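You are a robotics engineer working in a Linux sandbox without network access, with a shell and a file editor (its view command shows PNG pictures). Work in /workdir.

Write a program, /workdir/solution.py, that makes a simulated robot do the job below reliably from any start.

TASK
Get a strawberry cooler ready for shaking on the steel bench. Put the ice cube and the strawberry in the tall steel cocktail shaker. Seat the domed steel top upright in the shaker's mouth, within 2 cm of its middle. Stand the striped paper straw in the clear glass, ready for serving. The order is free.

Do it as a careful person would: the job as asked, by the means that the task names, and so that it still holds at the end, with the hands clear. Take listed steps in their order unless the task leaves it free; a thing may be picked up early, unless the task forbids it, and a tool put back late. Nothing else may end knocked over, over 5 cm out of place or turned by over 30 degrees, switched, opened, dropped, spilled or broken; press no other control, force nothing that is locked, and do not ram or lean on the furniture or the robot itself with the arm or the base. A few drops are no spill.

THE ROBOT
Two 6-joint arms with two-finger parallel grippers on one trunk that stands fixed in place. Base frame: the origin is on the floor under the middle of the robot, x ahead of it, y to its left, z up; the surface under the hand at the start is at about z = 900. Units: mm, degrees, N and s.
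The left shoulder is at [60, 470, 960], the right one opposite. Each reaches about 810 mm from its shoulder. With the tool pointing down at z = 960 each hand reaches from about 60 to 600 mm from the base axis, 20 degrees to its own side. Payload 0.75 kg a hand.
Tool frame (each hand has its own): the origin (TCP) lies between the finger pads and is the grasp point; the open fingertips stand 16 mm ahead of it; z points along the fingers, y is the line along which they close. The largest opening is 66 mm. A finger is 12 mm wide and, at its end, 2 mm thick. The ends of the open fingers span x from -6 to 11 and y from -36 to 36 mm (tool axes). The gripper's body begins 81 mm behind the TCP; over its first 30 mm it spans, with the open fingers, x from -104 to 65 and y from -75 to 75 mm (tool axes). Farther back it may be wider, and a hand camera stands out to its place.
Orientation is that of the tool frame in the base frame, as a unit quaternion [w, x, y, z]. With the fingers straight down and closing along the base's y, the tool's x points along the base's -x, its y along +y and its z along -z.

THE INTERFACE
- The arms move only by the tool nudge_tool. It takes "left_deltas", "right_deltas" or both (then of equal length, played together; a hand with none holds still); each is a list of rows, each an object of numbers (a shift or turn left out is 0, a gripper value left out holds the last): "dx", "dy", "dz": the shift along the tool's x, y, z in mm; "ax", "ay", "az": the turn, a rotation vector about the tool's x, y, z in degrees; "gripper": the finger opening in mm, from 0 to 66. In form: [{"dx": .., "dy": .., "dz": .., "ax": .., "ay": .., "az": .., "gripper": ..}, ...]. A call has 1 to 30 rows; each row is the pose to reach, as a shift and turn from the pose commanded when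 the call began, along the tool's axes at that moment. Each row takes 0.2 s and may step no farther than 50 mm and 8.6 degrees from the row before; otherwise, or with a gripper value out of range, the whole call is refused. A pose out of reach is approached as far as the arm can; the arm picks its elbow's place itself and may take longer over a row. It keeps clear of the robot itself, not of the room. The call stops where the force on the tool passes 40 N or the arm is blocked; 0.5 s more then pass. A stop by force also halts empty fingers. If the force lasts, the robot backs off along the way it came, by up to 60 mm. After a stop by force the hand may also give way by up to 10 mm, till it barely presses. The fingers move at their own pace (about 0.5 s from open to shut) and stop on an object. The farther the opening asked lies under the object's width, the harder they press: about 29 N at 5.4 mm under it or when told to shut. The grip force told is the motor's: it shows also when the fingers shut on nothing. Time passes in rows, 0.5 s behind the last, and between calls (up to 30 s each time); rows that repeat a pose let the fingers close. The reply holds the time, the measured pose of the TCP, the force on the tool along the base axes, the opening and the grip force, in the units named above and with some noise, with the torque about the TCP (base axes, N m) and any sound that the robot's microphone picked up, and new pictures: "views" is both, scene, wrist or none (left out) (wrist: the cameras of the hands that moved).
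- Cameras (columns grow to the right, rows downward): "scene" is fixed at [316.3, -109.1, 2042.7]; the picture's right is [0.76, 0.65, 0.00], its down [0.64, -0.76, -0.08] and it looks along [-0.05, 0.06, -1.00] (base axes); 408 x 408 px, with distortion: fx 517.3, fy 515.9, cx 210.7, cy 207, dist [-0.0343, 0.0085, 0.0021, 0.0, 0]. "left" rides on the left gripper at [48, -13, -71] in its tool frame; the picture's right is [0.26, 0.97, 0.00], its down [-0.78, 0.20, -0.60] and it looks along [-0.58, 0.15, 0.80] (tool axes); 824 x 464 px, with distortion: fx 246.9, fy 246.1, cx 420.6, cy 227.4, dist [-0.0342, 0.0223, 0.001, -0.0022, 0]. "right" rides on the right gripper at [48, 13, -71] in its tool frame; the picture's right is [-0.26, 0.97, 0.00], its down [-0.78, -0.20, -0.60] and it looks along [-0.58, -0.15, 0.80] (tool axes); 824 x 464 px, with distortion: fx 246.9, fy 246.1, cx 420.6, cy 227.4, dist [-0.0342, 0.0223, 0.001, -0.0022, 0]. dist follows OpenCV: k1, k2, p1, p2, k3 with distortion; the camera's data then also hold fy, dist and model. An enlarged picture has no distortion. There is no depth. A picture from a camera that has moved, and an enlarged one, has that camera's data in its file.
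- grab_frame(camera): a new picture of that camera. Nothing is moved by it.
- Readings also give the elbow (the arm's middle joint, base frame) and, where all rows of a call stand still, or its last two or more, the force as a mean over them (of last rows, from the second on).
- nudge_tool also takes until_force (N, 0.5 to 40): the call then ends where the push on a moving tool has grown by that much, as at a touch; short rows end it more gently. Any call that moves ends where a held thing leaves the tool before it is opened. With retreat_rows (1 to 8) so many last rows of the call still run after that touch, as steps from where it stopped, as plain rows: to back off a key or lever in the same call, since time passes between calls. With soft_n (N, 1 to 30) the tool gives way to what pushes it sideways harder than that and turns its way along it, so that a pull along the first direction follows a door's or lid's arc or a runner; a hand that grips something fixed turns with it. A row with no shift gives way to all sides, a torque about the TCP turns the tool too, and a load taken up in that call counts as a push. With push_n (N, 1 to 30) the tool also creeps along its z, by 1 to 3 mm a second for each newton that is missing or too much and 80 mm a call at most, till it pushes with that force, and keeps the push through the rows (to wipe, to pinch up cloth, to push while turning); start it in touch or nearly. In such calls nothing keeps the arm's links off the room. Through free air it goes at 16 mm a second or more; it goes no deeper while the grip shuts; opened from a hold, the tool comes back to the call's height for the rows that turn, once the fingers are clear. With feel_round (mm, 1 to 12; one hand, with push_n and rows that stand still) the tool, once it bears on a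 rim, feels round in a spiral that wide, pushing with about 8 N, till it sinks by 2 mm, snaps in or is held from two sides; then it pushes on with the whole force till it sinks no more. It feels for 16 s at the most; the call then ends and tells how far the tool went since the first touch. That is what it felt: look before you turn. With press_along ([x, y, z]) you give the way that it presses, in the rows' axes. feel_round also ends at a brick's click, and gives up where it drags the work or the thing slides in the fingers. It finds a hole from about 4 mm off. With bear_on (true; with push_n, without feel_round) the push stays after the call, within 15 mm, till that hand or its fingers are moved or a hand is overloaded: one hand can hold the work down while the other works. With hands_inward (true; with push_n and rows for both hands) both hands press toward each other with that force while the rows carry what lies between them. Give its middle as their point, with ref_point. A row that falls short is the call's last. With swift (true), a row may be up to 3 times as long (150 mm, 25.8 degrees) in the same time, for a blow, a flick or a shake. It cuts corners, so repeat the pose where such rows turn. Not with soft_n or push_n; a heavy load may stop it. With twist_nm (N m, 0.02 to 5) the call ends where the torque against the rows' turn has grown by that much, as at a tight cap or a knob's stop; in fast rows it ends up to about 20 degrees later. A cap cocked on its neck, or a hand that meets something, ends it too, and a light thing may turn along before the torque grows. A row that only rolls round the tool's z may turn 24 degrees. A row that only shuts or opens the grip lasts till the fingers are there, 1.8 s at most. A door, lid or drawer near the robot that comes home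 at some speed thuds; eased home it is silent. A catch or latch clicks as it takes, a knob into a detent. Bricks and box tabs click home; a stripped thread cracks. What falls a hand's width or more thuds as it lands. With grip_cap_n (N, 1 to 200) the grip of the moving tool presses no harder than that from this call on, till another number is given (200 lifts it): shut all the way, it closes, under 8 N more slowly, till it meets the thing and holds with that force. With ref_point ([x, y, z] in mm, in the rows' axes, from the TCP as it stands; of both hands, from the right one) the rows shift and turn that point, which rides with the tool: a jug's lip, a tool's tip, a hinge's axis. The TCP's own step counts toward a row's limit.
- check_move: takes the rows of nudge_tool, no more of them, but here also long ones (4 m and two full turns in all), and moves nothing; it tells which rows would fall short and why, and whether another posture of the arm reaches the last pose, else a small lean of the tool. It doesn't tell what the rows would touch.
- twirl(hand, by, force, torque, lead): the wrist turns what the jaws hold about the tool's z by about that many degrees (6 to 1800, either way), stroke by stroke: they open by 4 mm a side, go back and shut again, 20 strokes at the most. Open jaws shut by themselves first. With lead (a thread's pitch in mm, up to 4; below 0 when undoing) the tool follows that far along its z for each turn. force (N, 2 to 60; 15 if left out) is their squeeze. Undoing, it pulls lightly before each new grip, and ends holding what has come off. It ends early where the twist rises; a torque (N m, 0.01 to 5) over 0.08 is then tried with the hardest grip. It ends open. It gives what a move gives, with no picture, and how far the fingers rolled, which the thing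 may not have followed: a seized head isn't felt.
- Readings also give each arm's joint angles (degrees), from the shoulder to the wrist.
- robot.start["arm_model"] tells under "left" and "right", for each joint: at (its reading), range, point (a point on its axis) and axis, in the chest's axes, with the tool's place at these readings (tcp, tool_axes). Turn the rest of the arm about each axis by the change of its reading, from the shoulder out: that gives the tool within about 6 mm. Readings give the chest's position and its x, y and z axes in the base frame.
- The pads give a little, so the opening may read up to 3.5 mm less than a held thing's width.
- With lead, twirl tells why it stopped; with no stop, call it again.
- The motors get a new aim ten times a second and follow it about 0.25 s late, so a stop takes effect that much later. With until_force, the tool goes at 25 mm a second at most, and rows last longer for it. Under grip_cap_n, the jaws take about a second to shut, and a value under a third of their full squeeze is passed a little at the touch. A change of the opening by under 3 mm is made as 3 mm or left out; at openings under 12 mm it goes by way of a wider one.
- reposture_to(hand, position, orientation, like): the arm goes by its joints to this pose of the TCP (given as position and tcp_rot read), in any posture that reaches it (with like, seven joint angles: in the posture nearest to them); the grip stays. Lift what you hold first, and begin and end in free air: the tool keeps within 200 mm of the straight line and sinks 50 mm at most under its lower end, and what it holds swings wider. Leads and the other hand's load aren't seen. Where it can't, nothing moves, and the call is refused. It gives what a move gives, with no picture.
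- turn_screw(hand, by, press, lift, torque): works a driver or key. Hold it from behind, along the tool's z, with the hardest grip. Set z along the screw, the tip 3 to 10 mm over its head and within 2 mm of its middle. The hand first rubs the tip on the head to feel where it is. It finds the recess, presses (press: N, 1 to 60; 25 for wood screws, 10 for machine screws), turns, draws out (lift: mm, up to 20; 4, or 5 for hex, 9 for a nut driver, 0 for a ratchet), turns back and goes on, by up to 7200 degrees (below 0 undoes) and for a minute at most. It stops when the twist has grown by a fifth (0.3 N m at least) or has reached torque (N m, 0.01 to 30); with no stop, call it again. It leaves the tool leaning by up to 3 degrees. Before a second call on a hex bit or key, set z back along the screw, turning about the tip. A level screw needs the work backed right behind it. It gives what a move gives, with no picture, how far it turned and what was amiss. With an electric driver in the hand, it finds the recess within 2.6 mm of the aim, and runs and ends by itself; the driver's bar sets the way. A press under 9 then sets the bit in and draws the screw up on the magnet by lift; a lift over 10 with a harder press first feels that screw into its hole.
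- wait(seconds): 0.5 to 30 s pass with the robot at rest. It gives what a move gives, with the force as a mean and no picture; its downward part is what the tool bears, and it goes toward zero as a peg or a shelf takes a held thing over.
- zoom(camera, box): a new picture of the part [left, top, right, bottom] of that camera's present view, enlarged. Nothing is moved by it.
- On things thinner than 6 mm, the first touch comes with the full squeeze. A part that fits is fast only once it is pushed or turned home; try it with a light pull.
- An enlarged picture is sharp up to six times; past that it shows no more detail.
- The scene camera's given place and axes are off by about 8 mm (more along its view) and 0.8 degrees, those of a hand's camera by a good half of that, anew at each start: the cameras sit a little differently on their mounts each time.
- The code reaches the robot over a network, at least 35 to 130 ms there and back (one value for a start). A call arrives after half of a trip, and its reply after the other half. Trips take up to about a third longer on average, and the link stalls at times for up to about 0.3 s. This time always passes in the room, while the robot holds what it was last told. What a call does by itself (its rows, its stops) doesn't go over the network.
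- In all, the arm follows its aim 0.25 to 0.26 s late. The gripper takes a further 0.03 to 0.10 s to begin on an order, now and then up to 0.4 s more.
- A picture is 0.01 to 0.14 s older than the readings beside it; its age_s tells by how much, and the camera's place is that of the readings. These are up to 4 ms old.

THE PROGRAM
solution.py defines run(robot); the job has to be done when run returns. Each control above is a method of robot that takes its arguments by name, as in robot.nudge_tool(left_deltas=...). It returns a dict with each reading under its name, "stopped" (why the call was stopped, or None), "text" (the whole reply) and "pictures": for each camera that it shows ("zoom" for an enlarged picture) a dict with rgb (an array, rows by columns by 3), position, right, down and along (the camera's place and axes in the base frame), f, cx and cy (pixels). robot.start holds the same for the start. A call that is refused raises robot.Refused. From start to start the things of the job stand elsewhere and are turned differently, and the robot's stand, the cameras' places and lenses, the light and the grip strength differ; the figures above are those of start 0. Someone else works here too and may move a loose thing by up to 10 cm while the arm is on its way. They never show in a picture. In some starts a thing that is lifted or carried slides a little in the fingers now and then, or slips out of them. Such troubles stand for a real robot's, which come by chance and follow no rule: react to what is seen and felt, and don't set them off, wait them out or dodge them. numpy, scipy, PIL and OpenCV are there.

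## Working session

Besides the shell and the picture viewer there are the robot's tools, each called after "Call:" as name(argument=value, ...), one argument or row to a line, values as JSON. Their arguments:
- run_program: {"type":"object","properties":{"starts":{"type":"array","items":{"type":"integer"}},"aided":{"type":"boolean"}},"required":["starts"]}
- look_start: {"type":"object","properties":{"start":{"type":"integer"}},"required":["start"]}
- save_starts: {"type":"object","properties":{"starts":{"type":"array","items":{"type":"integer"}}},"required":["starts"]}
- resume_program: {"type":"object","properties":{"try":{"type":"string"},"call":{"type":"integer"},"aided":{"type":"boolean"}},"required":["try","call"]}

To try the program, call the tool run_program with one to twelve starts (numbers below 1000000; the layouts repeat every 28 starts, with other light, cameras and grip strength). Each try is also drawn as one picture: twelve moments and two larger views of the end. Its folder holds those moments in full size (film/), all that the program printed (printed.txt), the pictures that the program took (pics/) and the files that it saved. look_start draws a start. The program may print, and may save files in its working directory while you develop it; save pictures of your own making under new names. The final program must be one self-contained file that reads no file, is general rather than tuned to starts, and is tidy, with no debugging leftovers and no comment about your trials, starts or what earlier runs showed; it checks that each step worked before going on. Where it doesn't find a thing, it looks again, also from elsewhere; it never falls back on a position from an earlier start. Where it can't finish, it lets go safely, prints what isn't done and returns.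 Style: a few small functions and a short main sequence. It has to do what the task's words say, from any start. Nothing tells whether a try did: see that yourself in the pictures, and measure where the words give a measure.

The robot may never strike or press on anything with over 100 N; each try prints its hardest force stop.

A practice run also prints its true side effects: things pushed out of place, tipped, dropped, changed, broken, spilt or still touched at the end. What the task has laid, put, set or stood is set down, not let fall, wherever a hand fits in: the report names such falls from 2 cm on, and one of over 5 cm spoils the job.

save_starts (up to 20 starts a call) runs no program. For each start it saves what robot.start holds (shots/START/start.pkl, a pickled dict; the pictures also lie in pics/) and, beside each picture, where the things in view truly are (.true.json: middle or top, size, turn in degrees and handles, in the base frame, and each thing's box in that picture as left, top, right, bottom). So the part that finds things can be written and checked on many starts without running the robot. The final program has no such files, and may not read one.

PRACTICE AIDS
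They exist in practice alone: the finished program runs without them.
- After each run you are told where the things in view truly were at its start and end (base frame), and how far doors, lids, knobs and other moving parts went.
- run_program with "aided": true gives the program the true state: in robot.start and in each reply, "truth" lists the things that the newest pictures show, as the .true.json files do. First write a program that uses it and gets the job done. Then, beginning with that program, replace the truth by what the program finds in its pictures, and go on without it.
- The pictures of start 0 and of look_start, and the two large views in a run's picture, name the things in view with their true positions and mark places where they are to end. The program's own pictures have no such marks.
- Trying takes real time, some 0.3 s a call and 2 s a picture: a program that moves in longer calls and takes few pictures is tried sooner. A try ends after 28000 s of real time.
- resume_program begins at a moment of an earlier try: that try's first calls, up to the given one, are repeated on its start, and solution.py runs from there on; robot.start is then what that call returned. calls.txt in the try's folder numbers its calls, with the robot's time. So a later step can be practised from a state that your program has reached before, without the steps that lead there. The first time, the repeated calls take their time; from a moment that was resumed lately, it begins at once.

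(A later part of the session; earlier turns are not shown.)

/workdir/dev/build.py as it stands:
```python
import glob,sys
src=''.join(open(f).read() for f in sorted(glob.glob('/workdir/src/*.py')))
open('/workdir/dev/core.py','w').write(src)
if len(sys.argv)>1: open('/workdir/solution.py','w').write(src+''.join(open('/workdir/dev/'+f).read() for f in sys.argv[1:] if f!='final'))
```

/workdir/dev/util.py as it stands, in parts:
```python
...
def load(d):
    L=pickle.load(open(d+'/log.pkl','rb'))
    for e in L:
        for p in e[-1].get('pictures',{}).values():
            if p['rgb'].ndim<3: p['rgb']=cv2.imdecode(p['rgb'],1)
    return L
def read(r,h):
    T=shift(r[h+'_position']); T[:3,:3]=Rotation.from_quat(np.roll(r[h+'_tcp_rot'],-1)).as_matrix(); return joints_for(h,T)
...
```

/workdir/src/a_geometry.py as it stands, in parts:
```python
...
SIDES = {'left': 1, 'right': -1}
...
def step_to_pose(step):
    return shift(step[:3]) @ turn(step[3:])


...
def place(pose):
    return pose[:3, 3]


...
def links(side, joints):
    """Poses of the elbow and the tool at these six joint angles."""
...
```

View /workdir/runs/057_start1030/film.png

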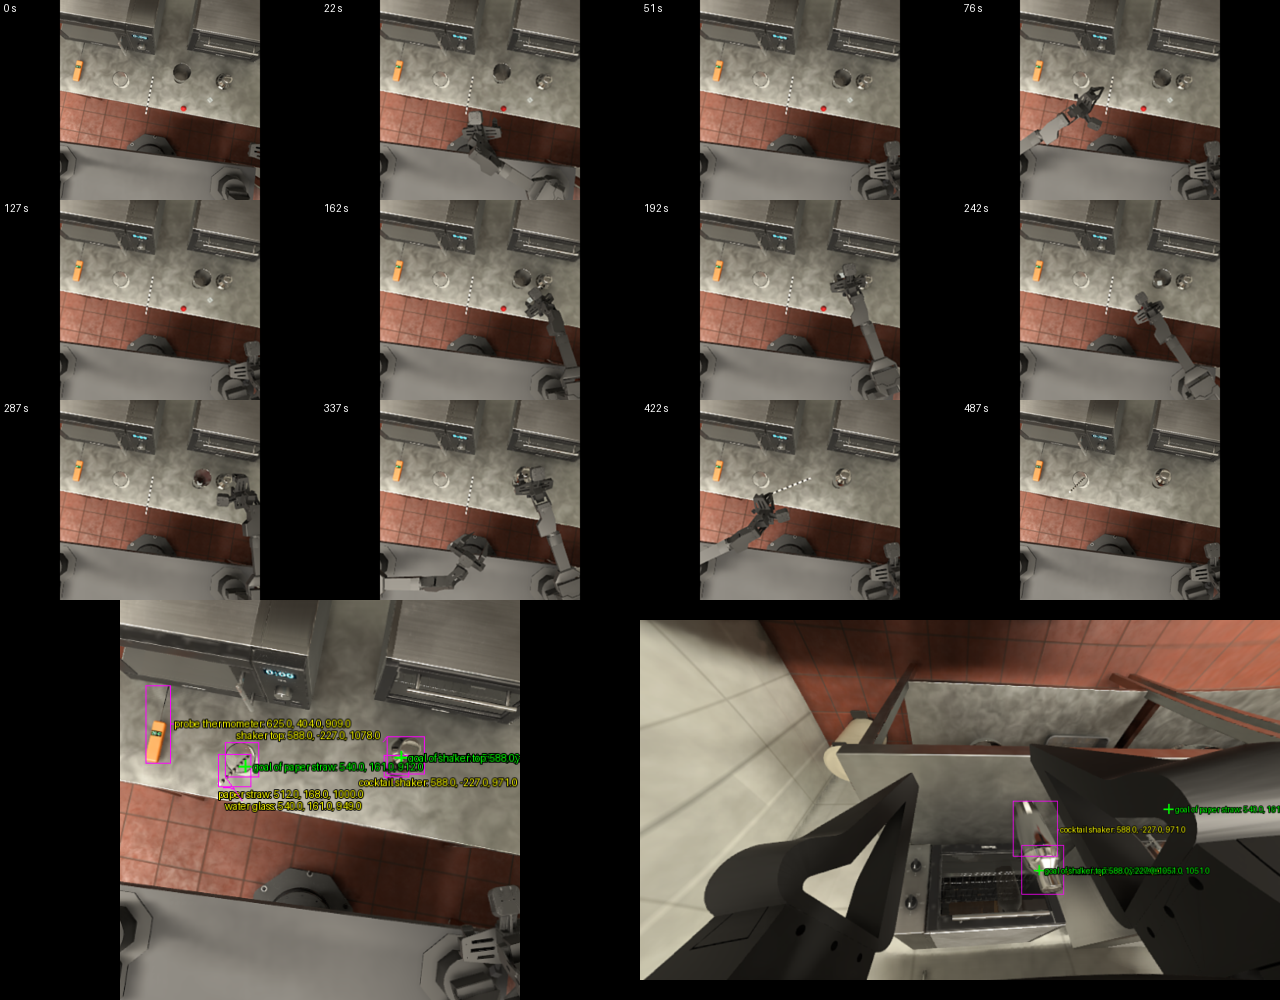

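Call:
run_program(
  starts=[2012,2013,2014,2015,2016,2017,2018,2019],
)

```text
start 2012: the program ran to its end; ended at 633 s after 320 calls; force stops 0; side effects: none; picture: runs/058_start2012/film.png
truly, at the start (base frame, mm): ice cube middle [311.0, -44.0, 912.0], turned -43.0 degrees; cocktail shaker middle [492.0, -26.0, 971.0], turned 21.0 degrees; hulled strawberry middle [317.0, -149.0, 916.0], turned -84.0 degrees; shaker top middle [503.0, -169.0, 946.0], turned -33.0 degrees; paper straw middle [343.0, 43.0, 904.0], turned -86.0 degrees; water glass top [351.0, 163.0, 912.0], turned -171.0 degrees; probe thermometer middle [432.0, 445.0, 909.0], turned -86.0 degrees; microwave door middle [550.0, 369.0, 1051.0], turned to 0.0 degrees (shut 0.0, open 100.0); mini oven temperature dial middle [640.0, -485.0, 1093.0], turned to 0.0 degrees (shut 0.0, open 270.0); mini oven timer dial middle [640.0, -485.0, 994.0], turned to 0.0 degrees (shut 0.0, open 270.0); water glass middle [351.0, 163.0, 949.0], turned -171.0 degrees; mini oven door middle [640.0, -264.0, 1044.0], turned to -0.0 degrees (shut 0.0, open 88.0); microwave time dial middle [541.0, 123.0, 1057.0], turned to 0.0 degrees (shut 0.0, open 330.0); soup bowl middle [351.0, 841.0, 926.0], turned -85.0 degrees
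truly, at the end (base frame, mm): cocktail shaker middle [489.0, -23.0, 971.0], turned 21.0 degrees; shaker top middle [489.0, -23.0, 1078.0], turned -72.0 degrees; paper straw middle [327.0, 181.0, 998.0], turned 71.0 degrees; water glass top [351.0, 163.0, 912.0], turned -171.0 degrees; probe thermometer middle [432.0, 445.0, 909.0], turned -86.0 degrees; microwave door middle [550.0, 369.0, 1051.0], turned to 0.0 degrees (shut 0.0, open 100.0); water glass middle [351.0, 163.0, 949.0], turned -171.0 degrees; mini oven temperature dial middle [640.0, -485.0, 1093.0], turned to 0.0 degrees (shut 0.0, open 270.0); microwave time dial middle [541.0, 123.0, 1057.0], turned to 0.0 degrees (shut 0.0, open 330.0); mini oven door middle [640.0, -264.0, 1044.0], turned to -0.0 degrees (shut 0.0, open 88.0); mini oven timer dial middle [640.0, -485.0, 994.0], turned to 0.0 degrees (shut 0.0, open 270.0)
truly, parts that move: microwave door turns from 0 (shut) to 100 (open) degrees: 0 at the start, 0 to 0 on the way, 0 at the end; mini oven temperature dial turns from 0 (shut) to 270 (open) degrees: 0 at the start, 0 to 0 on the way, 0 at the end; mini oven timer dial turns from 0 (shut) to 270 (open) degrees: 0 at the start, 0 to 0 on the way, 0 at the end; mini oven door turns from 0 (shut) to 88 (open) degrees: -0 at the start, -0 to -0 on the way, -0 at the end; microwave time dial turns from 0 (shut) to 330 (open) degrees: 0 at the start, 0 to 0 on the way, 0 at the end; microwave start button slides from 0 (shut) to 2 (open) mm: -0 at the start, -0 to -0 on the way, -0 at the end; microwave stop button slides from 0 (shut) to 2 (open) mm: -0 at the start, -0 to -0 on the way, -0 at the end; microwave turntable turns from 0 (shut) to 90 (open) degrees: 0 at the start, 0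 to 0 on the way, 0 at the end

start 2013: the program ran to its end; ended at 446 s after 226 calls; force stops 0; side effects: none; picture: runs/058_start2013/film.png
truly, at the start (base frame, mm): ice cube middle [291.0, -40.0, 912.0], turned -100.0 degrees; cocktail shaker middle [408.0, -63.0, 971.0], turned -82.0 degrees; hulled strawberry middle [327.0, -93.0, 916.0], turned 7.0 degrees; shaker top middle [477.0, -210.0, 946.0], turned -19.0 degrees; paper straw middle [315.0, 78.0, 904.0], turned -84.0 degrees; water glass top [359.0, 201.0, 912.0], turned -25.0 degrees; microwave door middle [509.0, 411.0, 1051.0], turned to 0.0 degrees (shut 0.0, open 100.0); probe thermometer middle [388.0, 483.0, 909.0], turned -84.0 degrees; mini oven temperature dial middle [632.0, -438.0, 1093.0], turned to 0.0 degrees (shut 0.0, open 270.0); water glass middle [359.0, 201.0, 949.0], turned -25.0 degrees; mini oven timer dial middle [632.0, -438.0, 994.0], turned to 0.0 degrees (shut 0.0, open 270.0); microwave time dial middle [509.0, 165.0, 1057.0], turned to 0.0 degrees (shut 0.0, open 330.0); microwave stop button middle [516.0, 188.0, 950.0], slid to -0.0 (shut 0.0, open 2.0); mini oven door middle [624.0, -218.0, 1044.0], turned to -0.0 degrees (shut 0.0, open 88.0); microwave start button middle [520.0, 144.0, 950.0], slid to -0.0 (shut 0.0, open 2.0); microwave turntable middle [689.0, 421.0, 949.0], turned to 0.0 degrees (shut 0.0, open 90.0)
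truly, at the end (base frame, mm): cocktail shaker middle [408.0, -63.0, 971.0], turned -83.0 degrees; shaker top middle [408.0, -62.0, 1079.0], turned -19.0 degrees; paper straw middle [386.0, 188.0, 999.0], turned 77.0 degrees; water glass top [359.0, 201.0, 912.0], turned -25.0 degrees; microwave door middle [509.0, 411.0, 1051.0], turned to 0.0 degrees (shut 0.0, open 100.0); probe thermometer middle [388.0, 483.0, 909.0], turned -84.0 degrees; water glass middle [359.0, 201.0, 949.0], turned -25.0 degrees; microwave time dial middle [509.0, 165.0, 1057.0], turned to 0.0 degrees (shut 0.0, open 330.0); mini oven temperature dial middle [632.0, -438.0, 1093.0], turned to 0.0 degrees (shut 0.0, open 270.0); microwave stop button middle [516.0, 188.0, 950.0], slid to -0.0 (shut 0.0, open 2.0); mini oven timer dial middle [632.0, -438.0, 994.0], turned to 0.0 degrees (shut 0.0, open 270.0); microwave start button middle [520.0, 144.0, 950.0], slid to -0.0 (shut 0.0, open 2.0); mini oven door middle [624.0, -218.0, 1044.0], turned to -0.0 degrees (shut 0.0, open 88.0)
truly, parts that move: microwave door turns from 0 (shut) to 100 (open) degrees: 0 at the start, 0 to 0 on the way, 0 at the end; mini oven temperature dial turns from 0 (shut) to 270 (open) degrees: 0 at the start, 0 to 0 on the way, 0 at the end; mini oven timer dial turns from 0 (shut) to 270 (open) degrees: 0 at the start, 0 to 0 on the way, 0 at the end; microwave time dial turns from 0 (shut) to 330 (open) degrees: 0 at the start, 0 to 0 on the way, 0 at the end; microwave stop button slides from 0 (shut) to 2 (open) mm: -0 at the start, -0 to -0 on the way, -0 at the end; mini oven door turns from 0 (shut) to 88 (open) degrees: -0 at the start, -0 to -0 on the way, -0 at the end; microwave start button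 slides from 0 (shut) to 2 (open) mm: -0 at the start, -0 to -0 on the way, -0 at the end; microwave turntable turns from 0 (shut) to 90 (open) degrees: 0 at the start, 0 to 0 on the way, 0 at the end

start 2014: the program ran to its end; ended at 506 s after 261 calls; force stops 0; side effects: none; picture: runs/058_start2014/film.png
truly, at the start (base frame, mm): ice cube middle [460.0, -53.0, 912.0], turned -117.0 degrees; cocktail shaker middle [542.0, -109.0, 971.0], turned -62.0 degrees; hulled strawberry middle [442.0, -104.0, 916.0], turned 28.0 degrees; shaker top middle [475.0, -297.0, 946.0], turned 142.0 degrees; paper straw middle [405.0, -10.0, 904.0], turned -96.0 degrees; water glass top [494.0, 72.0, 912.0], turned 77.0 degrees; mini oven temperature dial middle [609.0, -581.0, 1093.0], turned to 0.0 degrees (shut 0.0, open 270.0); probe thermometer middle [560.0, 371.0, 909.0], turned -96.0 degrees; mini oven timer dial middle [609.0, -581.0, 994.0], turned to 0.0 degrees (shut 0.0, open 270.0); mini oven door middle [646.0, -364.0, 1044.0], turned to -0.0 degrees (shut 0.0, open 88.0); microwave door middle [664.0, 276.0, 1051.0], turned to 0.0 degrees (shut 0.0, open 100.0)
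truly, at the end (base frame, mm): cocktail shaker middle [538.0, -112.0, 971.0], turned -62.0 degrees; shaker top middle [537.0, -111.0, 1079.0], turned 177.0 degrees; paper straw middle [464.0, 79.0, 999.0], turned 77.0 degrees; water glass top [494.0, 72.0, 912.0], turned 77.0 degrees; probe thermometer middle [560.0, 371.0, 909.0], turned -96.0 degrees; mini oven door middle [646.0, -364.0, 1044.0], turned to -0.0 degrees (shut 0.0, open 88.0); mini oven timer dial middle [609.0, -581.0, 994.0], turned to 0.0 degrees (shut 0.0, open 270.0); microwave door middle [664.0, 276.0, 1051.0], turned to 0.0 degrees (shut 0.0, open 100.0)
truly, parts that move: mini oven temperature dial turns from 0 (shut) to 270 (open) degrees: 0 at the start, 0 to 0 on the way, 0 at the end; mini oven timer dial turns from 0 (shut) to 270 (open) degrees: 0 at the start, 0 to 0 on the way, 0 at the end; mini oven door turns from 0 (shut) to 88 (open) degrees: -0 at the start, -0 to -0 on the way, -0 at the end; microwave door turns from 0 (shut) to 100 (open) degrees: 0 at the start, 0 to 0 on the way, 0 at the end; microwave time dial turns from 0 (shut) to 330 (open) degrees: 0 at the start, 0 to 0 on the way, 0 at the end; microwave start button slides from 0 (shut) to 2 (open) mm: -0 at the start, -0 to -0 on the way, -0 at the end; microwave stop button slides from 0 (shut) to 2 (open) mm: -0 at the start, -0 to -0 on the way, -0 at the end; microwave turntable turns from 0 (shut) to 90 (open) degrees: 0 at the start, 0 to 0 on the way, 0 at the end

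start 2015: the program ran to its end; ended at 541 s after 277 calls; force stops 0; side effects: none; picture: runs/058_start2015/film.png
truly, at the start (base frame, mm): ice cube middle [380.0, -279.0, 912.0], turned 101.0 degrees; cocktail shaker middle [404.0, -56.0, 971.0], turned -15.0 degrees; hulled strawberry middle [294.0, -63.0, 916.0], turned -110.0 degrees; shaker top middle [464.0, -291.0, 946.0], turned 13.0 degrees; paper straw middle [322.0, 17.0, 904.0], turned -89.0 degrees; water glass top [396.0, 147.0, 912.0], turned 31.0 degrees; probe thermometer middle [430.0, 413.0, 909.0], turned -89.0 degrees; microwave door middle [545.0, 331.0, 1051.0], turned to 0.0 degrees (shut 0.0, open 100.0); mini oven temperature dial middle [593.0, -526.0, 1093.0], turned to 0.0 degrees (shut 0.0, open 270.0); mini oven timer dial middle [593.0, -526.0, 994.0], turned to 0.0 degrees (shut 0.0, open 270.0); mini oven door middle [604.0, -305.0, 1044.0], turned to -0.0 degrees (shut 0.0, open 88.0); water glass middle [396.0, 147.0, 949.0], turned 31.0 degrees; soup bowl middle [369.0, 812.0, 926.0], turned -88.0 degrees
truly, at the end (base frame, mm): cocktail shaker middle [396.0, -52.0, 971.0], turned -10.0 degrees; shaker top middle [396.0, -52.0, 1078.0], turned 33.0 degrees; paper straw middle [380.0, 172.0, 998.0], turned 46.0 degrees; water glass top [396.0, 147.0, 912.0], turned 31.0 degrees; probe thermometer middle [430.0, 413.0, 909.0], turned -89.0 degrees; microwave door middle [545.0, 331.0, 1051.0], turned to 0.0 degrees (shut 0.0, open 100.0); mini oven temperature dial middle [593.0, -526.0, 1093.0], turned to 0.0 degrees (shut 0.0, open 270.0); water glass middle [396.0, 147.0, 949.0], turned 31.0 degrees; mini oven door middle [604.0,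 -305.0, 1044.0], turned to -0.0 degrees (shut 0.0, open 88.0); mini oven timer dial middle [593.0, -526.0, 994.0], turned to 0.0 degrees (shut 0.0, open 270.0); microwave time dial middle [523.0, 86.0, 1057.0], turned to 0.0 degrees (shut 0.0, open 330.0)
truly, parts that move: microwave door turns from 0 (shut) to 100 (open) degrees: 0 at the start, 0 to 0 on the way, 0 at the end; mini oven temperature dial turns from 0 (shut) to 270 (open) degrees: 0 at the start, 0 to 0 on the way, 0 at the end; mini oven timer dial turns from 0 (shut) to 270 (open) degrees: 0 at the start, 0 to 0 on the way, 0 at the end; mini oven door turns from 0 (shut) to 88 (open) degrees: -0 at the start, -0 to -0 on the way, -0 at the end; microwave time dial turns from 0 (shut) to 330 (open) degrees: 0 at the start, 0 to 0 on the way, 0 at the end; microwave start button slides from 0 (shut) to 2 (open) mm: -0 at the start, -0 to -0 on the way, -0 at the end; microwave stop button slides from 0 (shut) to 2 (open) mm: -0 at the start, -0 to -0 on the way, -0 at the end; microwave turntable turns from 0 (shut) to 90 (open) degrees: 0 at the start, 0 to 0 on the way, 0 at the end

start 2016: the program ran to its end; ended at 435 s after 214 calls; force stops 0; side effects: none; picture: runs/058_start2016/film.png
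truly, at the start (base frame, mm): ice cube middle [451.0, -231.0, 912.0], turned -171.0 degrees; cocktail shaker middle [448.0, -79.0, 971.0], turned 126.0 degrees; hulled strawberry middle [287.0, -161.0, 916.0], turned 33.0 degrees; shaker top middle [321.0, -303.0, 946.0], turned 89.0 degrees; paper straw middle [332.0, 4.0, 904.0], turned -93.0 degrees; water glass top [439.0, 130.0, 912.0], turned 150.0 degrees; probe thermometer middle [467.0, 393.0, 909.0], turned -93.0 degrees; mini oven temperature dial middle [566.0, -555.0, 1093.0], turned to 0.0 degrees (shut 0.0, open 270.0); mini oven timer dial middle [566.0, -555.0, 994.0], turned to 0.0 degrees (shut 0.0, open 270.0); mini oven door middle [591.0, -336.0, 1044.0], turned to -0.0 degrees (shut 0.0, open 88.0); microwave door middle [576.0, 303.0, 1051.0], turned to 0.0 degrees (shut 0.0, open 100.0); soup bowl middle [433.0, 795.0, 926.0], turned -92.0 degrees; water glass middle [439.0, 130.0, 949.0], turned 150.0 degrees
truly, at the end (base frame, mm): cocktail shaker middle [448.0, -79.0, 971.0], turned 128.0 degrees; shaker top middle [448.0, -79.0, 1078.0], turned 123.0 degrees; paper straw middle [428.0, 157.0, 1000.0], turned 29.0 degrees; water glass top [439.0, 130.0, 912.0], turned 150.0 degrees; probe thermometer middle [467.0, 393.0, 909.0], turned -93.0 degrees; microwave door middle [576.0, 303.0, 1051.0], turned to 0.0 degrees (shut 0.0, open 100.0); mini oven door middle [591.0, -336.0, 1044.0], turned to -0.0 degrees (shut 0.0, open 88.0); water glass middle [439.0, 130.0, 949.0], turned 150.0 degrees
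truly, parts that move: mini oven temperature dial turns from 0 (shut) to 270 (open) degrees: 0 at the start, 0 to 0 on the way, 0 at the end; mini oven timer dial turns from 0 (shut) to 270 (open) degrees: 0 at the start, 0 to 0 on the way, 0 at the end; mini oven door turns from 0 (shut) to 88 (open) degrees: -0 at the start, -0 to -0 on the way, -0 at the end; microwave door turns from 0 (shut) to 100 (open) degrees: 0 at the start, 0 to 0 on the way, 0 at the end; microwave time dial turns from 0 (shut) to 330 (open) degrees: 0 at the start, 0 to 0 on the way, 0 at the end; microwave start button slides from 0 (shut) to 2 (open) mm: -0 at the start, -0 to -0 on the way, -0 at the end; microwave stop button slides from 0 (shut) to 2 (open) mm: -0 at the start, -0 to -0 on the way, -0 at the end; microwave turntable turns from 0 (shut) to 90 (open) degrees: 0 at the start, 0 to 0 on the way, 0 at the end

start 2017: the program ran to its end; ended at 759 s after 424 calls; force stops 0; side effects: shaker was pushed out of place; straw is still touched; picture: runs/058_start2017/film.png
truly, at the start (base frame, mm): ice cube middle [345.0, -280.0, 912.0], turned -95.0 degrees; cocktail shaker middle [435.0, -88.0, 971.0], turned -103.0 degrees; hulled strawberry middle [305.0, -108.0, 916.0], turned 111.0 degrees; shaker top middle [447.0, -336.0, 946.0], turned -135.0 degrees; paper straw middle [319.0, -4.0, 904.0], turned -93.0 degrees; water glass top [422.0, 91.0, 912.0], turned 149.0 degrees; mini oven temperature dial middle [554.0, -562.0, 1093.0], turned to 0.0 degrees (shut 0.0, open 270.0); probe thermometer middle [452.0, 385.0, 909.0], turned -93.0 degrees; mini oven timer dial middle [554.0, -562.0, 994.0], turned to 0.0 degrees (shut 0.0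, open 270.0); mini oven door middle [579.0, -343.0, 1044.0], turned to -0.0 degrees (shut 0.0, open 88.0); microwave door middle [561.0, 296.0, 1051.0], turned to 0.0 degrees (shut 0.0, open 100.0); soup bowl middle [417.0, 788.0, 926.0], turned -92.0 degrees
truly, at the end (base frame, mm): cocktail shaker middle [397.0, -36.0, 971.0], turned -124.0 degrees; shaker top middle [395.0, -32.0, 1084.0], turned -143.0 degrees; paper straw middle [291.0, 149.0, 1076.0], turned 116.0 degrees; water glass top [422.0, 91.0, 912.0], turned 149.0 degrees; water glass middle [422.0, 91.0, 949.0], turned 149.0 degrees; microwave time dial middle [524.0, 53.0, 1057.0], turned to 0.0 degrees (shut 0.0, open 330.0); microwave door middle [561.0, 296.0, 1051.0], turned to 0.0 degrees (shut 0.0, open 100.0); microwave stop button middle [534.0, 75.0, 950.0], slid to -0.0 (shut 0.0, open 2.0); mini oven door middle [579.0, -343.0, 1044.0], turned to -0.0 degrees (shut 0.0, open 88.0); probe thermometer middle [452.0, 385.0, 909.0], turned -93.0 degrees; microwave start button middle [532.0, 31.0, 950.0], slid to -0.0 (shut 0.0, open 2.0)
truly, parts that move: mini oven temperature dial turns from 0 (shut) to 270 (open) degrees: 0 at the start, 0 to 0 on the way, 0 at the end; mini oven timer dial turns from 0 (shut) to 270 (open) degrees: 0 at the start, 0 to 0 on the way, 0 at the end; mini oven door turns from 0 (shut) to 88 (open) degrees: -0 at the start, -0 to -0 on the way, -0 at the end; microwave door turns from 0 (shut) to 100 (open) degrees: 0 at the start, 0 to 0 on the way, 0 at the end; microwave time dial turns from 0 (shut) to 330 (open) degrees: 0 at the start, 0 to 0 on the way, 0 at the end; microwave start button slides from 0 (shut) to 2 (open) mm: -0 at the start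, -0 to -0 on the way, -0 at the end; microwave stop button slides from 0 (shut) to 2 (open) mm: -0 at the start, -0 to -0 on the way, -0 at the end; microwave turntable turns from 0 (shut) to 90 (open) degrees: 0 at the start, 0 to 0 on the way, 0 at the end
trouble: the top is not right down in the mouth
trouble: the top is not right down in the mouth
trouble: the top is not right down in the mouth
trouble: the top is not right down in the mouth
not done: seat the top
trouble: the left arm fell short
trouble: there is no clear way for the left arm
trouble: there is no clear way for the left arm
trouble: there is no clear way for the left arm
not done: stand the straw in the glass
trouble: there is no clear way for the left arm
trouble: there is no clear way for the left arm
not done: take the hands clear

start 2018: the program ran to its end; ended at 466 s after 234 calls; force stops 0; side effects: none; picture: runs/058_start2018/film.png
truly, at the start (base frame, mm): ice cube middle [285.0, -88.0, 912.0], turned 61.0 degrees; cocktail shaker middle [433.0, -48.0, 971.0], turned -111.0 degrees; hulled strawberry middle [294.0, 3.0, 916.0], turned -148.0 degrees; shaker top middle [332.0, -215.0, 946.0], turned -50.0 degrees; paper straw middle [300.0, 43.0, 904.0], turned -87.0 degrees; water glass top [409.0, 125.0, 912.0], turned -78.0 degrees; probe thermometer middle [392.0, 444.0, 909.0], turned -87.0 degrees; microwave door middle [510.0, 366.0, 1051.0], turned to 0.0 degrees (shut 0.0, open 100.0); mini oven temperature dial middle [591.0, -488.0, 1093.0], turned to 0.0 degrees (shut 0.0, open 270.0); mini oven timer dial middle [591.0, -488.0, 994.0], turned to 0.0 degrees (shut 0.0, open 270.0); mini oven door middle [594.0, -268.0, 1044.0], turned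 to -0.0 degrees (shut 0.0, open 88.0); microwave time dial middle [498.0, 120.0, 1057.0], turned to 0.0 degrees (shut 0.0, open 330.0); water glass middle [409.0, 125.0, 949.0], turned -78.0 degrees; microwave stop button middle [506.0, 143.0, 950.0], slid to -0.0 (shut 0.0, open 2.0); soup bowl middle [315.0, 840.0, 926.0], turned -86.0 degrees
truly, at the end (base frame, mm): cocktail shaker middle [434.0, -47.0, 971.0], turned -111.0 degrees; shaker top middle [434.0, -47.0, 1078.0], turned -22.0 degrees; paper straw middle [397.0, 152.0, 1000.0], turned 27.0 degrees; water glass top [409.0, 125.0, 912.0], turned -78.0 degrees; probe thermometer middle [392.0, 444.0, 909.0], turned -87.0 degrees; microwave door middle [510.0, 366.0, 1051.0], turned to 0.0 degrees (shut 0.0, open 100.0); mini oven temperature dial middle [591.0, -488.0, 1093.0], turned to 0.0 degrees (shut 0.0, open 270.0); microwave time dial middle [498.0, 120.0, 1057.0], turned to 0.0 degrees (shut 0.0, open 330.0); water glass middle [409.0, 125.0, 949.0], turned -78.0 degrees; mini oven door middle [594.0, -268.0, 1044.0], turned to -0.0 degrees (shut 0.0, open 88.0); mini oven timer dial middle [591.0, -488.0, 994.0], turned to 0.0 degrees (shut 0.0, open 270.0); microwave stop button middle [506.0, 143.0, 950.0], slid to -0.0 (shut 0.0, open 2.0); microwave start button middle [508.0, 99.0, 950.0], slid to -0.0 (shut 0.0, open 2.0)
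truly, parts that move: microwave door turns from 0 (shut) to 100 (open) degrees: 0 at the start, 0 to 0 on the way, 0 at the end; mini oven temperature dial turns from 0 (shut) to 270 (open) degrees: 0 at the start, 0 to 0 on the way, 0 at the end; mini oven timer dial turns from 0 (shut) to 270 (open) degrees: 0 at the start, 0 to 0 on the way, 0 at the end; mini oven door turns from 0 (shut) to 88 (open) degrees: -0 at the start, -0 to -0 on the way, -0 at the end; microwave time dial turns from 0 (shut) to 330 (open) degrees: 0 at the start, 0 to 0 on the way, 0 at the end; microwave stop button slides from 0 (shut) to 2 (open) mm: -0 at the start, -0 to -0 on the way, -0 at the end; microwave start button slides from 0 (shut) to 2 (open) mm: -0 at the start, -0 to -0 on the way, -0 at the end; microwave turntable turns from 0 (shut) to 90 (open) degrees: 0 at the start, 0 to 0 on the way, 0 at the end

start 2019: the program ran to its end; ended at 446 s after 232 calls; force stops 0; side effects: none; picture: runs/058_start2019/film.png
truly, at the start (base frame, mm): ice cube middle [313.0, -134.0, 912.0], turned 75.0 degrees; cocktail shaker middle [428.0, -79.0, 971.0], turned -20.0 degrees; hulled strawberry middle [325.0, -76.0, 916.0], turned -155.0 degrees; shaker top middle [378.0, -226.0, 946.0], turned 39.0 degrees; paper straw middle [333.0, 35.0, 904.0], turned -88.0 degrees; water glass top [436.0, 111.0, 912.0], turned -107.0 degrees; probe thermometer middle [435.0, 433.0, 909.0], turned -88.0 degrees; microwave door middle [551.0, 353.0, 1051.0], turned to 0.0 degrees (shut 0.0, open 100.0); mini oven temperature dial middle [612.0, -503.0, 1093.0], turned to 0.0 degrees (shut 0.0, open 270.0); mini oven timer dial middle [612.0, -503.0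, 994.0], turned to 0.0 degrees (shut 0.0, open 270.0); mini oven door middle [619.0, -283.0, 1044.0], turned to -0.0 degrees (shut 0.0, open 88.0); soup bowl middle [367.0, 831.0, 926.0], turned -87.0 degrees; microwave time dial middle [533.0, 107.0, 1057.0], turned to 0.0 degrees (shut 0.0, open 330.0); water glass middle [436.0, 111.0, 949.0], turned -107.0 degrees
truly, at the end (base frame, mm): cocktail shaker middle [430.0, -78.0, 971.0], turned -21.0 degrees; shaker top middle [430.0, -78.0, 1078.0], turned 67.0 degrees; paper straw middle [422.0, 137.0, 998.0], turned 26.0 degrees; water glass top [436.0, 111.0, 912.0], turned -107.0 degrees; probe thermometer middle [435.0, 433.0, 909.0], turned -88.0 degrees; microwave door middle [551.0, 353.0, 1051.0], turned to 0.0 degrees (shut 0.0, open 100.0); mini oven temperature dial middle [612.0, -503.0, 1093.0], turned to 0.0 degrees (shut 0.0, open 270.0); mini oven door middle [619.0, -283.0, 1044.0], turned to -0.0 degrees (shut 0.0, open 88.0); water glass middle [436.0, 111.0, 949.0], turned -107.0 degrees; mini oven timer dial middle [612.0, -503.0, 994.0], turned to 0.0 degrees (shut 0.0, open 270.0); microwave time dial middle [533.0, 107.0, 1057.0], turned to 0.0 degrees (shut 0.0, open 330.0); microwave stop button middle [541.0, 130.0, 950.0], slid to -0.0 (shut 0.0, open 2.0)
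truly, parts that move: microwave door turns from 0 (shut) to 100 (open) degrees: 0 at the start, 0 to 0 on the way, 0 at the end; mini oven temperature dial turns from 0 (shut) to 270 (open) degrees: 0 at the start, 0 to 0 on the way, 0 at the end; mini oven timer dial turns from 0 (shut) to 270 (open) degrees: 0 at the start, 0 to 0 on the way, 0 at the end; mini oven door turns from 0 (shut) to 88 (open) degrees: -0 at the start, -0 to -0 on the way, -0 at the end; microwave time dial turns from 0 (shut) to 330 (open) degrees: 0 at the start, 0 to 0 on the way, 0 at the end; microwave start button slides from 0 (shut) to 2 (open) mm: -0 at the start, -0 to -0 on the way, -0 at the end; microwave stop button slides from 0 (shut) to 2 (open) mm: -0 at the start, -0 to -0 on the way, -0 at the end; microwave turntable turns from 0 (shut) to 90 (open) degrees: 0 at the start, 0 to 0 on the way, 0 at the end
```

```bash
cd /workdir; python3 - <<'E'
import glob,cv2,numpy as np
T=[];U=[]
for d in sorted(glob.glob('runs/05[78]_*')):
    z=sorted(glob.glob(d+'/pics/*_zoom.png'))
    im=cv2.imread(z[1]); h,w=im.shape[:2]; im=cv2.resize(im[:,w//2-h//2:w//2+h//2],(200,200)).copy(); cv2.putText(im,d[-4:],(2,14),0,.5,(0,255,0)); T.append(im)
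    e=cv2.resize(cv2.imread(sorted(glob.glob(d+'/film/*'))[-1]),(200,200),interpolation=cv2.INTER_AREA); U.append(e)
cv2.imwrite('dev/final_sheet.png',np.vstack([np.hstack(X[i:i+8]) for i in (0,8) for X in (T,U)]))
cv2.imwrite('dev/slip_1028.png',np.hstack([cv2.resize(cv2.imread('runs/057_start1028/pics/%s_right.png'%n),(533,300)) for n in ('137','150','164')]))
E
md5sum solution.py
```

```text
28d78d103e1ff0d48fa9d639eec35d86  solution.py
```

View /workdir/runs/058_start2017/film.png

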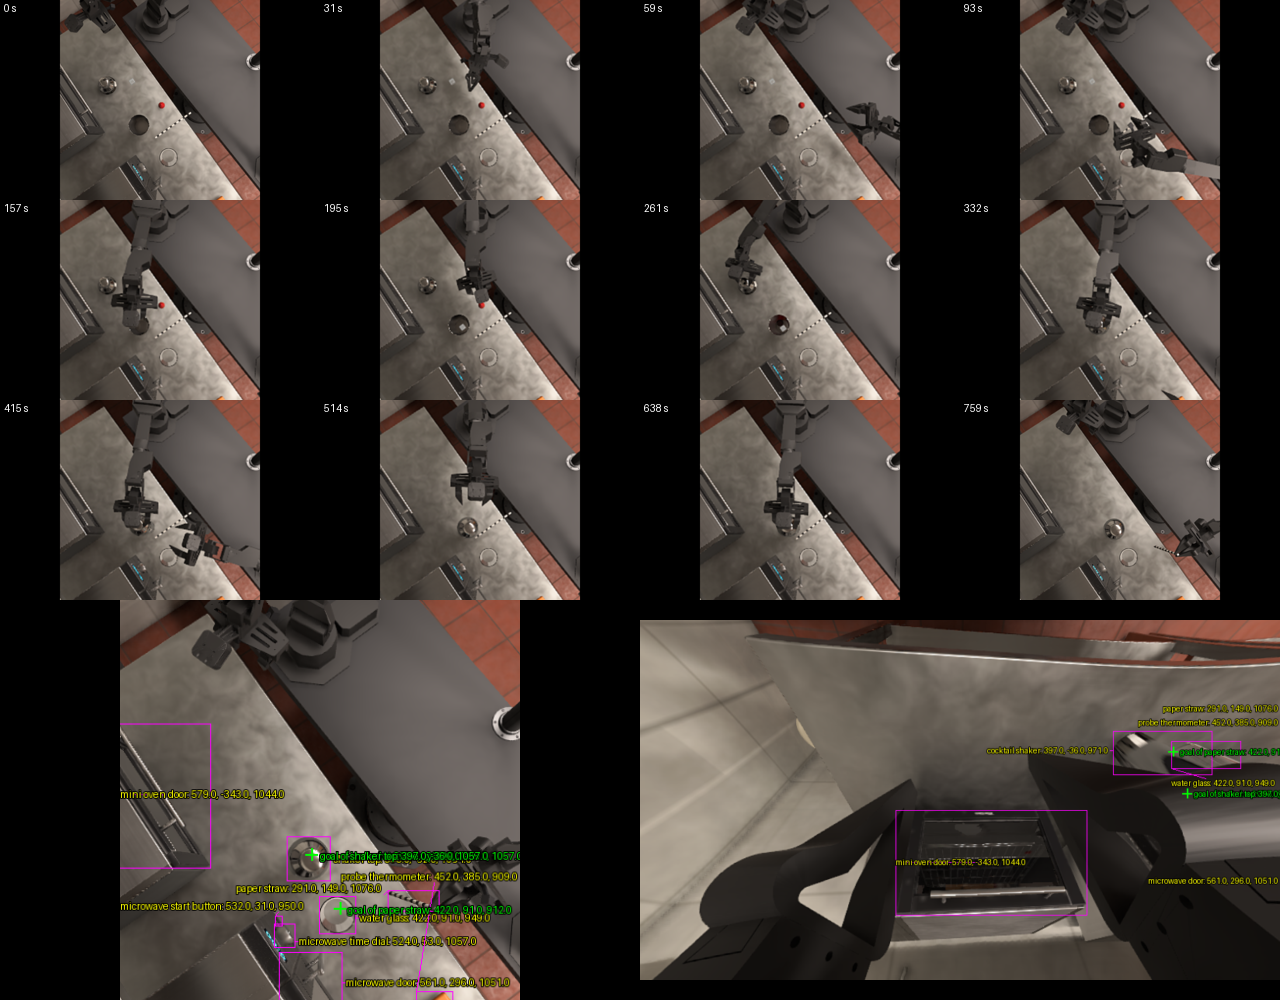

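```bash
cd /workdir; ls runs/058_start2017/pics | grep -v json | tr '\n' ' ' | sed 's/.png//g; s/_right/R/g; s/_left/L/g; s/_zoom/z/g'; echo; awk '$1>105{printf "%s%s ", $1, substr($4,1,1)}' runs/058_start2017/calls.txt | sed -E 's/[0-9]+n /./g'; echo; tail -22 runs/058_start2017/calls.txt | tr '\n' ';'
```

```text
000L 000R 000_scene 004R 006R 009R 012R 014R 017R 019R 024R 028L 031L 033L 036L 038L 041L 043L 048L 054R 057R 059R 061R 072R 075R 079R 087R 088z 095R 097R 099R 101R 112R 114R 116R 124R 125z 131R 133R 135R 137R 150L 151z 153L 154z 156L 157z 181L 182z 184L 185z 187L 188z 210L 211z 213L 214z 216L 217z 222R 225R 227R 229R 238L 239z 242L 243z 245L 246z 251L 252z 255L 256z 258L 259z 265L 266z 268L 269z 272L 273z 293L 294z 296L 297z 299L 300z 306R 308R 314R 316R 327L 328z 330L 331z 333L 334z 355L 356z 358L 359z 361L 362z 367R 369R 372R 374R 383L 384z 386L 387z 389L 390z 398L 399z 401L 402z 404L 405z 428L 429z 431L 432z 434L 435z 440L 443L 445L 447L 
.107g .109g .111g .113g .115w .117w .119w ....124g 125z .127g 128z .130g 131z 132w ...................152g 153z .155g 156z .158g 159z 160w ..................179g 180z .182g 183z .185g 186z ....191g .193g .195g .197g .199w .201w .203w ..206g 207z .209g 210z .212g 213z 214w ...218g 219z .221g 222z .224g 225z 226w ....231g 232z .234g 235z .237g 238z 239w .................257g 258z .260g 261z .263g 264z ....269g .271g .....277g .279g .281w .283w .285w ...289g 290z .292g 293z .295g 296z 297w ..................316g 317z .319g 320z .322g 323z ....328g .330g .332g .334g .336w .338w .340w ..343g 344z .346g 347z .349g 350z 351w .....357g 358z .360g 361z .363g 364z 365w ....................386g 387z .389g 390z .392g 393z ....398g .400g .402g .404g .....410w .412w .414w 415w ....420w 421w 422w 423w 424w 
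403 713.2 s nudge_tool;404 713.3 s grab_frame;405 715.1 s nudge_tool;406 716.5 s nudge_tool;407 717.9 s nudge_tool;408 719.3 s nudge_tool;409 720.5 s nudge_tool;410 722.1 s wait;411 723.9 s nudge_tool;412 725.4 s wait;413 727.2 s nudge_tool;414 728.8 s wait;415 730.5 s wait;416 736.1 s nudge_tool;417 739.4 s nudge_tool;418 744.7 s nudge_tool;419 750.1 s nudge_tool;420 751.7 s wait;421 753.5 s wait;422 755.3 s wait;423 757.0 s wait;424 758.8 s wait;
```

```bash
cd /workdir; python3 - <<'E'
import cv2,numpy as np
T=[]
for n in (154,185,214,243,256,269,297,331,359,387,402,432):
    im=cv2.imread('runs/058_start2017/pics/%d_zoom.png'%n); h,w=im.shape[:2]; im=cv2.resize(im[:,w//2-h//2:w//2+h//2],(260,260),interpolation=cv2.INTER_AREA).copy(); cv2.putText(im,str(n),(2,14),0,.5,(0,255,0)); T.append(im)
cv2.imwrite('dev/seat_2017.png',np.vstack([np.hstack(T[:6]),np.hstack(T[6:])]))
E
```

```text
(no output)
```

View /workdir/dev/seat_2017.png

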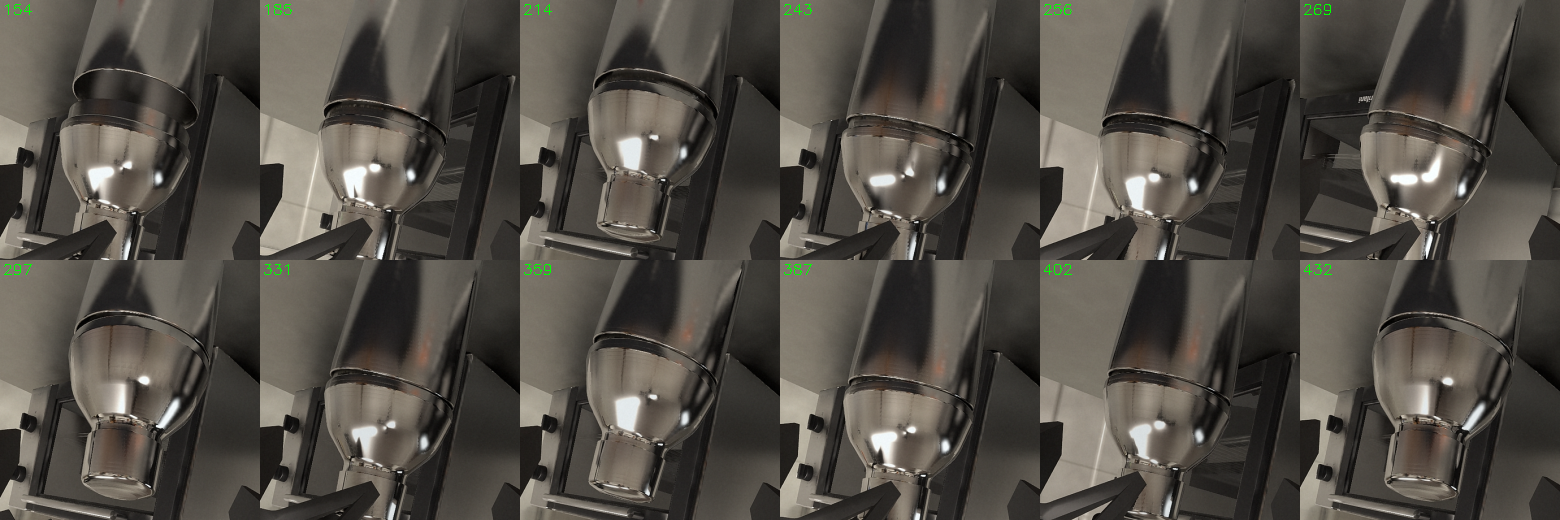

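```bash
cd /workdir; cp solution.py dev/final_057.py; cat > solution.py <<'E'
def run(robot):
    print(robot.start['text'][:900])
E
```

```text
(no output)
```

Call:
resume_program(
  try="058_start2017",
  call=419,
)

```text
start 2017: the program ran to its end; ended at 750 s after 0 calls; force stops 0; side effects: shaker was pushed out of place; straw is still touched; picture: runs/059_start2017/film.png
truly, at the start (base frame, mm): ice cube middle [345.0, -280.0, 912.0], turned -95.0 degrees; cocktail shaker middle [435.0, -88.0, 971.0], turned -103.0 degrees; hulled strawberry middle [305.0, -108.0, 916.0], turned 111.0 degrees; shaker top middle [447.0, -336.0, 946.0], turned -135.0 degrees; paper straw middle [319.0, -4.0, 904.0], turned -93.0 degrees; water glass top [422.0, 91.0, 912.0], turned 149.0 degrees; mini oven temperature dial middle [554.0, -562.0, 1093.0], turned to 0.0 degrees (shut 0.0, open 270.0); probe thermometer middle [452.0, 385.0, 909.0], turned -93.0 degrees; mini oven timer dial middle [554.0, -562.0, 994.0], turned to 0.0 degrees (shut 0.0, open 270.0); mini oven door middle [579.0, -343.0, 1044.0], turned to -0.0 degrees (shut 0.0, open 88.0); microwave door middle [561.0, 296.0, 1051.0], turned to 0.0 degrees (shut 0.0, open 100.0); soup bowl middle [417.0, 788.0, 926.0], turned -92.0 degrees
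truly, at the end (base frame, mm): cocktail shaker middle [397.0, -36.0, 971.0], turned -124.0 degrees; hulled strawberry middle [390.0, -50.0, 918.0], turned 40.0 degrees; shaker top middle [395.0, -32.0, 1084.0], turned -143.0 degrees; paper straw middle [291.0, 149.0, 1076.0], turned 116.0 degrees; water glass top [422.0, 91.0, 912.0], turned 149.0 degrees; water glass middle [422.0, 91.0, 949.0], turned 149.0 degrees; microwave time dial middle [524.0, 53.0, 1057.0], turned to 0.0 degrees (shut 0.0, open 330.0); microwave door middle [561.0, 296.0, 1051.0], turned to 0.0 degrees (shut 0.0, open 100.0); mini oven door middle [579.0, -343.0, 1044.0], turned to -0.0 degrees (shut 0.0, open 88.0); probe thermometer middle [452.0, 385.0, 909.0], turned -93.0 degrees; microwave start button middle [532.0, 31.0, 950.0], slid to -0.0 (shut 0.0, open 2.0)
truly, parts that move: mini oven temperature dial turns from 0 (shut) to 270 (open) degrees: 0 at the start, 0 to 0 on the way, 0 at the end; mini oven timer dial turns from 0 (shut) to 270 (open) degrees: 0 at the start, 0 to 0 on the way, 0 at the end; mini oven door turns from 0 (shut) to 88 (open) degrees: -0 at the start, -0 to -0 on the way, -0 at the end; microwave door turns from 0 (shut) to 100 (open) degrees: 0 at the start, 0 to 0 on the way, 0 at the end; microwave time dial turns from 0 (shut) to 330 (open) degrees: 0 at the start, 0 to 0 on the way, 0 at the end; microwave start button slides from 0 (shut) to 2 (open) mm: -0 at the start, -0 to -0 on the way, -0 at the end; microwave turntable turns from 0 (shut) to 90 (open) degrees: 0 at the start, 0 to 0 on the way, 0 at the end
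time: 750.1
left_position: [260.7, 160.5, 1168.5]
left_tcp_rot: [0.112, 0.804, 0.058, 0.581]
left_ft_force: [3.1, -1.3, 6.1]
left_wrist_torque: [-0.08, 0.18, -0.36]
left_grip_width: 7.3
left_finger_force: 4.5
left_joint angles: [87.7, -13.2, 0.0, 110.4, -73.6, 79.2, -70.8]
left_elbow: [59.9, 481.0, 1266.1]
right_position: [249.3, -395.1, 1174.2]
right_tcp_rot: [0.098, -0.132, 0.986, 0.028]
right_ft_force: [8.1, 4.8, 8.1]
right_wrist_torque: [0.12, -0.33, 0.01]
right_grip_width: 66.0
right_finger_force: 0.1
right_joint angles: [21.1, -32.3, 0.0, 97.8, 0.5, 102.9, 6.0]
right_elbow: [-42.0, -510.0, 1244.9]
left joints allow a turn about the tool's z of: [100.0, -240.0]
chest position: [0.1, 0.2, 960.1]
chest axes: [[1.0, 0.0, 0.0], [0.0, 1.0, 0.0], [0.0, 0.0, 1.0]]
```

Call:
resume_program(
  try="058_start2017",
  call=417,
)

```text
start 2017: the program ran to its end; ended at 739 s after 0 calls; force stops 0; side effects: shaker was pushed out of place; straw is still touched; picture: runs/060_start2017/film.png
truly, at the start (base frame, mm): ice cube middle [345.0, -280.0, 912.0], turned -95.0 degrees; cocktail shaker middle [435.0, -88.0, 971.0], turned -103.0 degrees; hulled strawberry middle [305.0, -108.0, 916.0], turned 111.0 degrees; shaker top middle [447.0, -336.0, 946.0], turned -135.0 degrees; paper straw middle [319.0, -4.0, 904.0], turned -93.0 degrees; water glass top [422.0, 91.0, 912.0], turned 149.0 degrees; mini oven temperature dial middle [554.0, -562.0, 1093.0], turned to 0.0 degrees (shut 0.0, open 270.0); probe thermometer middle [452.0, 385.0, 909.0], turned -93.0 degrees; mini oven timer dial middle [554.0, -562.0, 994.0], turned to 0.0 degrees (shut 0.0, open 270.0); mini oven door middle [579.0, -343.0, 1044.0], turned to -0.0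 degrees (shut 0.0, open 88.0); microwave door middle [561.0, 296.0, 1051.0], turned to 0.0 degrees (shut 0.0, open 100.0); soup bowl middle [417.0, 788.0, 926.0], turned -92.0 degrees
truly, at the end (base frame, mm): cocktail shaker middle [397.0, -36.0, 971.0], turned -124.0 degrees; hulled strawberry middle [390.0, -50.0, 918.0], turned 40.0 degrees; shaker top middle [395.0, -32.0, 1084.0], turned -143.0 degrees; paper straw middle [241.0, 198.0, 1238.0], turned -87.0 degrees; water glass top [422.0, 91.0, 912.0], turned 149.0 degrees; mini oven door middle [579.0, -343.0, 1044.0], turned to -0.0 degrees (shut 0.0, open 88.0); water glass middle [422.0, 91.0, 949.0], turned 149.0 degrees
truly, parts that move: mini oven temperature dial turns from 0 (shut) to 270 (open) degrees: 0 at the start, 0 to 0 on the way, 0 at the end; mini oven timer dial turns from 0 (shut) to 270 (open) degrees: 0 at the start, 0 to 0 on the way, 0 at the end; mini oven door turns from 0 (shut) to 88 (open) degrees: -0 at the start, -0 to -0 on the way, -0 at the end; microwave door turns from 0 (shut) to 100 (open) degrees: 0 at the start, 0 to 0 on the way, 0 at the end; microwave time dial turns from 0 (shut) to 330 (open) degrees: 0 at the start, 0 to 0 on the way, 0 at the end; microwave start button slides from 0 (shut) to 2 (open) mm: -0 at the start, -0 to -0 on the way, -0 at the end; microwave turntable turns from 0 (shut) to 90 (open) degrees: 0 at the start, 0 to 0 on the way, 0 at the end
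time: 739.4
left_position: [155.5, 196.5, 1271.5]
left_tcp_rot: [0.154, 0.035, 0.987, -0.01]
left_ft_force: [0.8, 11.0, -18.8]
left_wrist_torque: [-0.37, -0.08, -0.14]
left_grip_width: 7.3
left_finger_force: 4.5
left_joint angles: [82.5, -2.6, 0.0, 51.0, -21.3, 125.6, 65.0]
left_elbow: [65.9, 425.0, 1262.1]
left hand out of reach, approached as far as the arm can: row 13 (row 13: joint 5 at its end (1 is at the shoulder); short by 6.0 mm and 0.0 degrees)
right_position: [249.3, -395.1, 1174.2]
right_tcp_rot: [0.098, -0.132, 0.986, 0.028]
right_ft_force: [8.2, 4.8, 8.2]
right_wrist_torque: [0.12, -0.33, 0.01]
right_grip_width: 66.0
right_finger_force: 0.1
right_joint angles: [21.1, -32.3, 0.0, 97.8, 0.5, 102.9, 6.0]
right_elbow: [-42.0, -510.0, 1244.9]
left joints allow a turn about the tool's z of: [240.0, -110.0]
chest position: [0.1, 0.2, 960.1]
chest axes: [[1.0, 0.0, 0.0], [0.0, 1.0,
```

```bash
cd /workdir; cp dev/final_057.py solution.py; python3 - <<'E'
import pickle,glob,re,collections
C=collections.Counter()
for f in sorted(glob.glob('runs/0[45][0-9]_*/log.pkl')):
    for k,kw,r in pickle.load(open(f,'rb'))['calls']:
        if k=='nudge_tool':
            for l in r['text'].split('\n'):
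                if not re.match(r'(time|left_|right_|chest|left joints|right joints|heard)',l): C[re.sub(r'-?\d[\d.]*','#',l)[:170]]+=1
for l,n in C.most_common(14): print(n,l)
E
```

```text
1468 stops so far: #, the hardest at # N
37 right hand out of reach, approached as far as the arm can: row # (row #: joint # at its end (# is at the shoulder); short by # mm and # degrees)
27 left hand out of reach, approached as far as the arm can: row # (row #: the arm would meet the robot's body; short by # mm and # degrees)
21 stopped in row # (right hand): the force on the tool passed its limit at # N (the readings are from after the stop); the commanded pose is now the measured one
13 left hand out of reach, approached as far as the arm can: row # (row #: joint # at its end (# is at the shoulder); short by # mm and # degrees)
5 right hand out of reach, approached as far as the arm can: row # (row #: the arm would meet the robot's body; short by # mm and # degrees)
3 stopped in row # (right hand): the held thing left the tool; the commanded pose is now the measured one
3 right hand out of reach, approached as far as the arm can: row # (row #: the arm is stretched; short by # mm and # degrees)
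3 stopped in row # (left hand): the held thing left the tool; the commanded pose is now the measured one
2 right hand out of reach, approached as far as the arm can: row # (row #: the arm can't take that pose from this posture; short by # mm and # degrees)
1 stopped in row # (right hand): the arm was blocked (hand on the other arm); the commanded pose is now the measured one
1 stopped in row # (left hand): the force on the tool passed its limit at # N (the readings are from after the stop); the commanded pose is now the measured one
```

```bash
cd /workdir/dev; cat > short.py <<'E'
from util import *
import glob,re
for pat in sys.argv[1:]:
  for f in sorted(glob.glob('/workdir/runs/%s*/log.pkl'%pat)):
    L=pickle.load(open(f,'rb')); aims={h:links(h,read(L['start'],h))[1] for h in SIDES}; t=0; out=[]
    for i,(k,kw,r) in enumerate(L['calls']):
        for h in SIDES:
            if h+'_deltas' in kw:
                rows=kw[h+'_deltas']; P=lambda j:aims[h]@step_to_pose(np.array([rows[j].get(q,0.) for q in('dx','dy','dz','ax','ay','az')]))
                m=re.search(r'can: rows? ([\d, ]+)\(row \d+: (.{14}).*short by ([\d.]+) mm and ([\d.]+)',r['text']); now=links(h,read(r,h))[1]
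                if m: j=int(re.findall(r'\d+',m[1])[-1]); out.append('%d%s %s/%d %s %s,%s to row %.0f to end %.0f'%(i+1,h[0],m[1].strip(),len(rows),m[2],m[3],m[4],norm(place(now)-place(P(j-1))),norm(place(now)-place(P(-1)))))
                aims[h]=now if r['stopped'] else P(-1)
    if out: print(f.split('/')[-2],' | '.join(out[:4]),len(out))
E
python3 short.py 044 055 056
```

```text
(no output)
```

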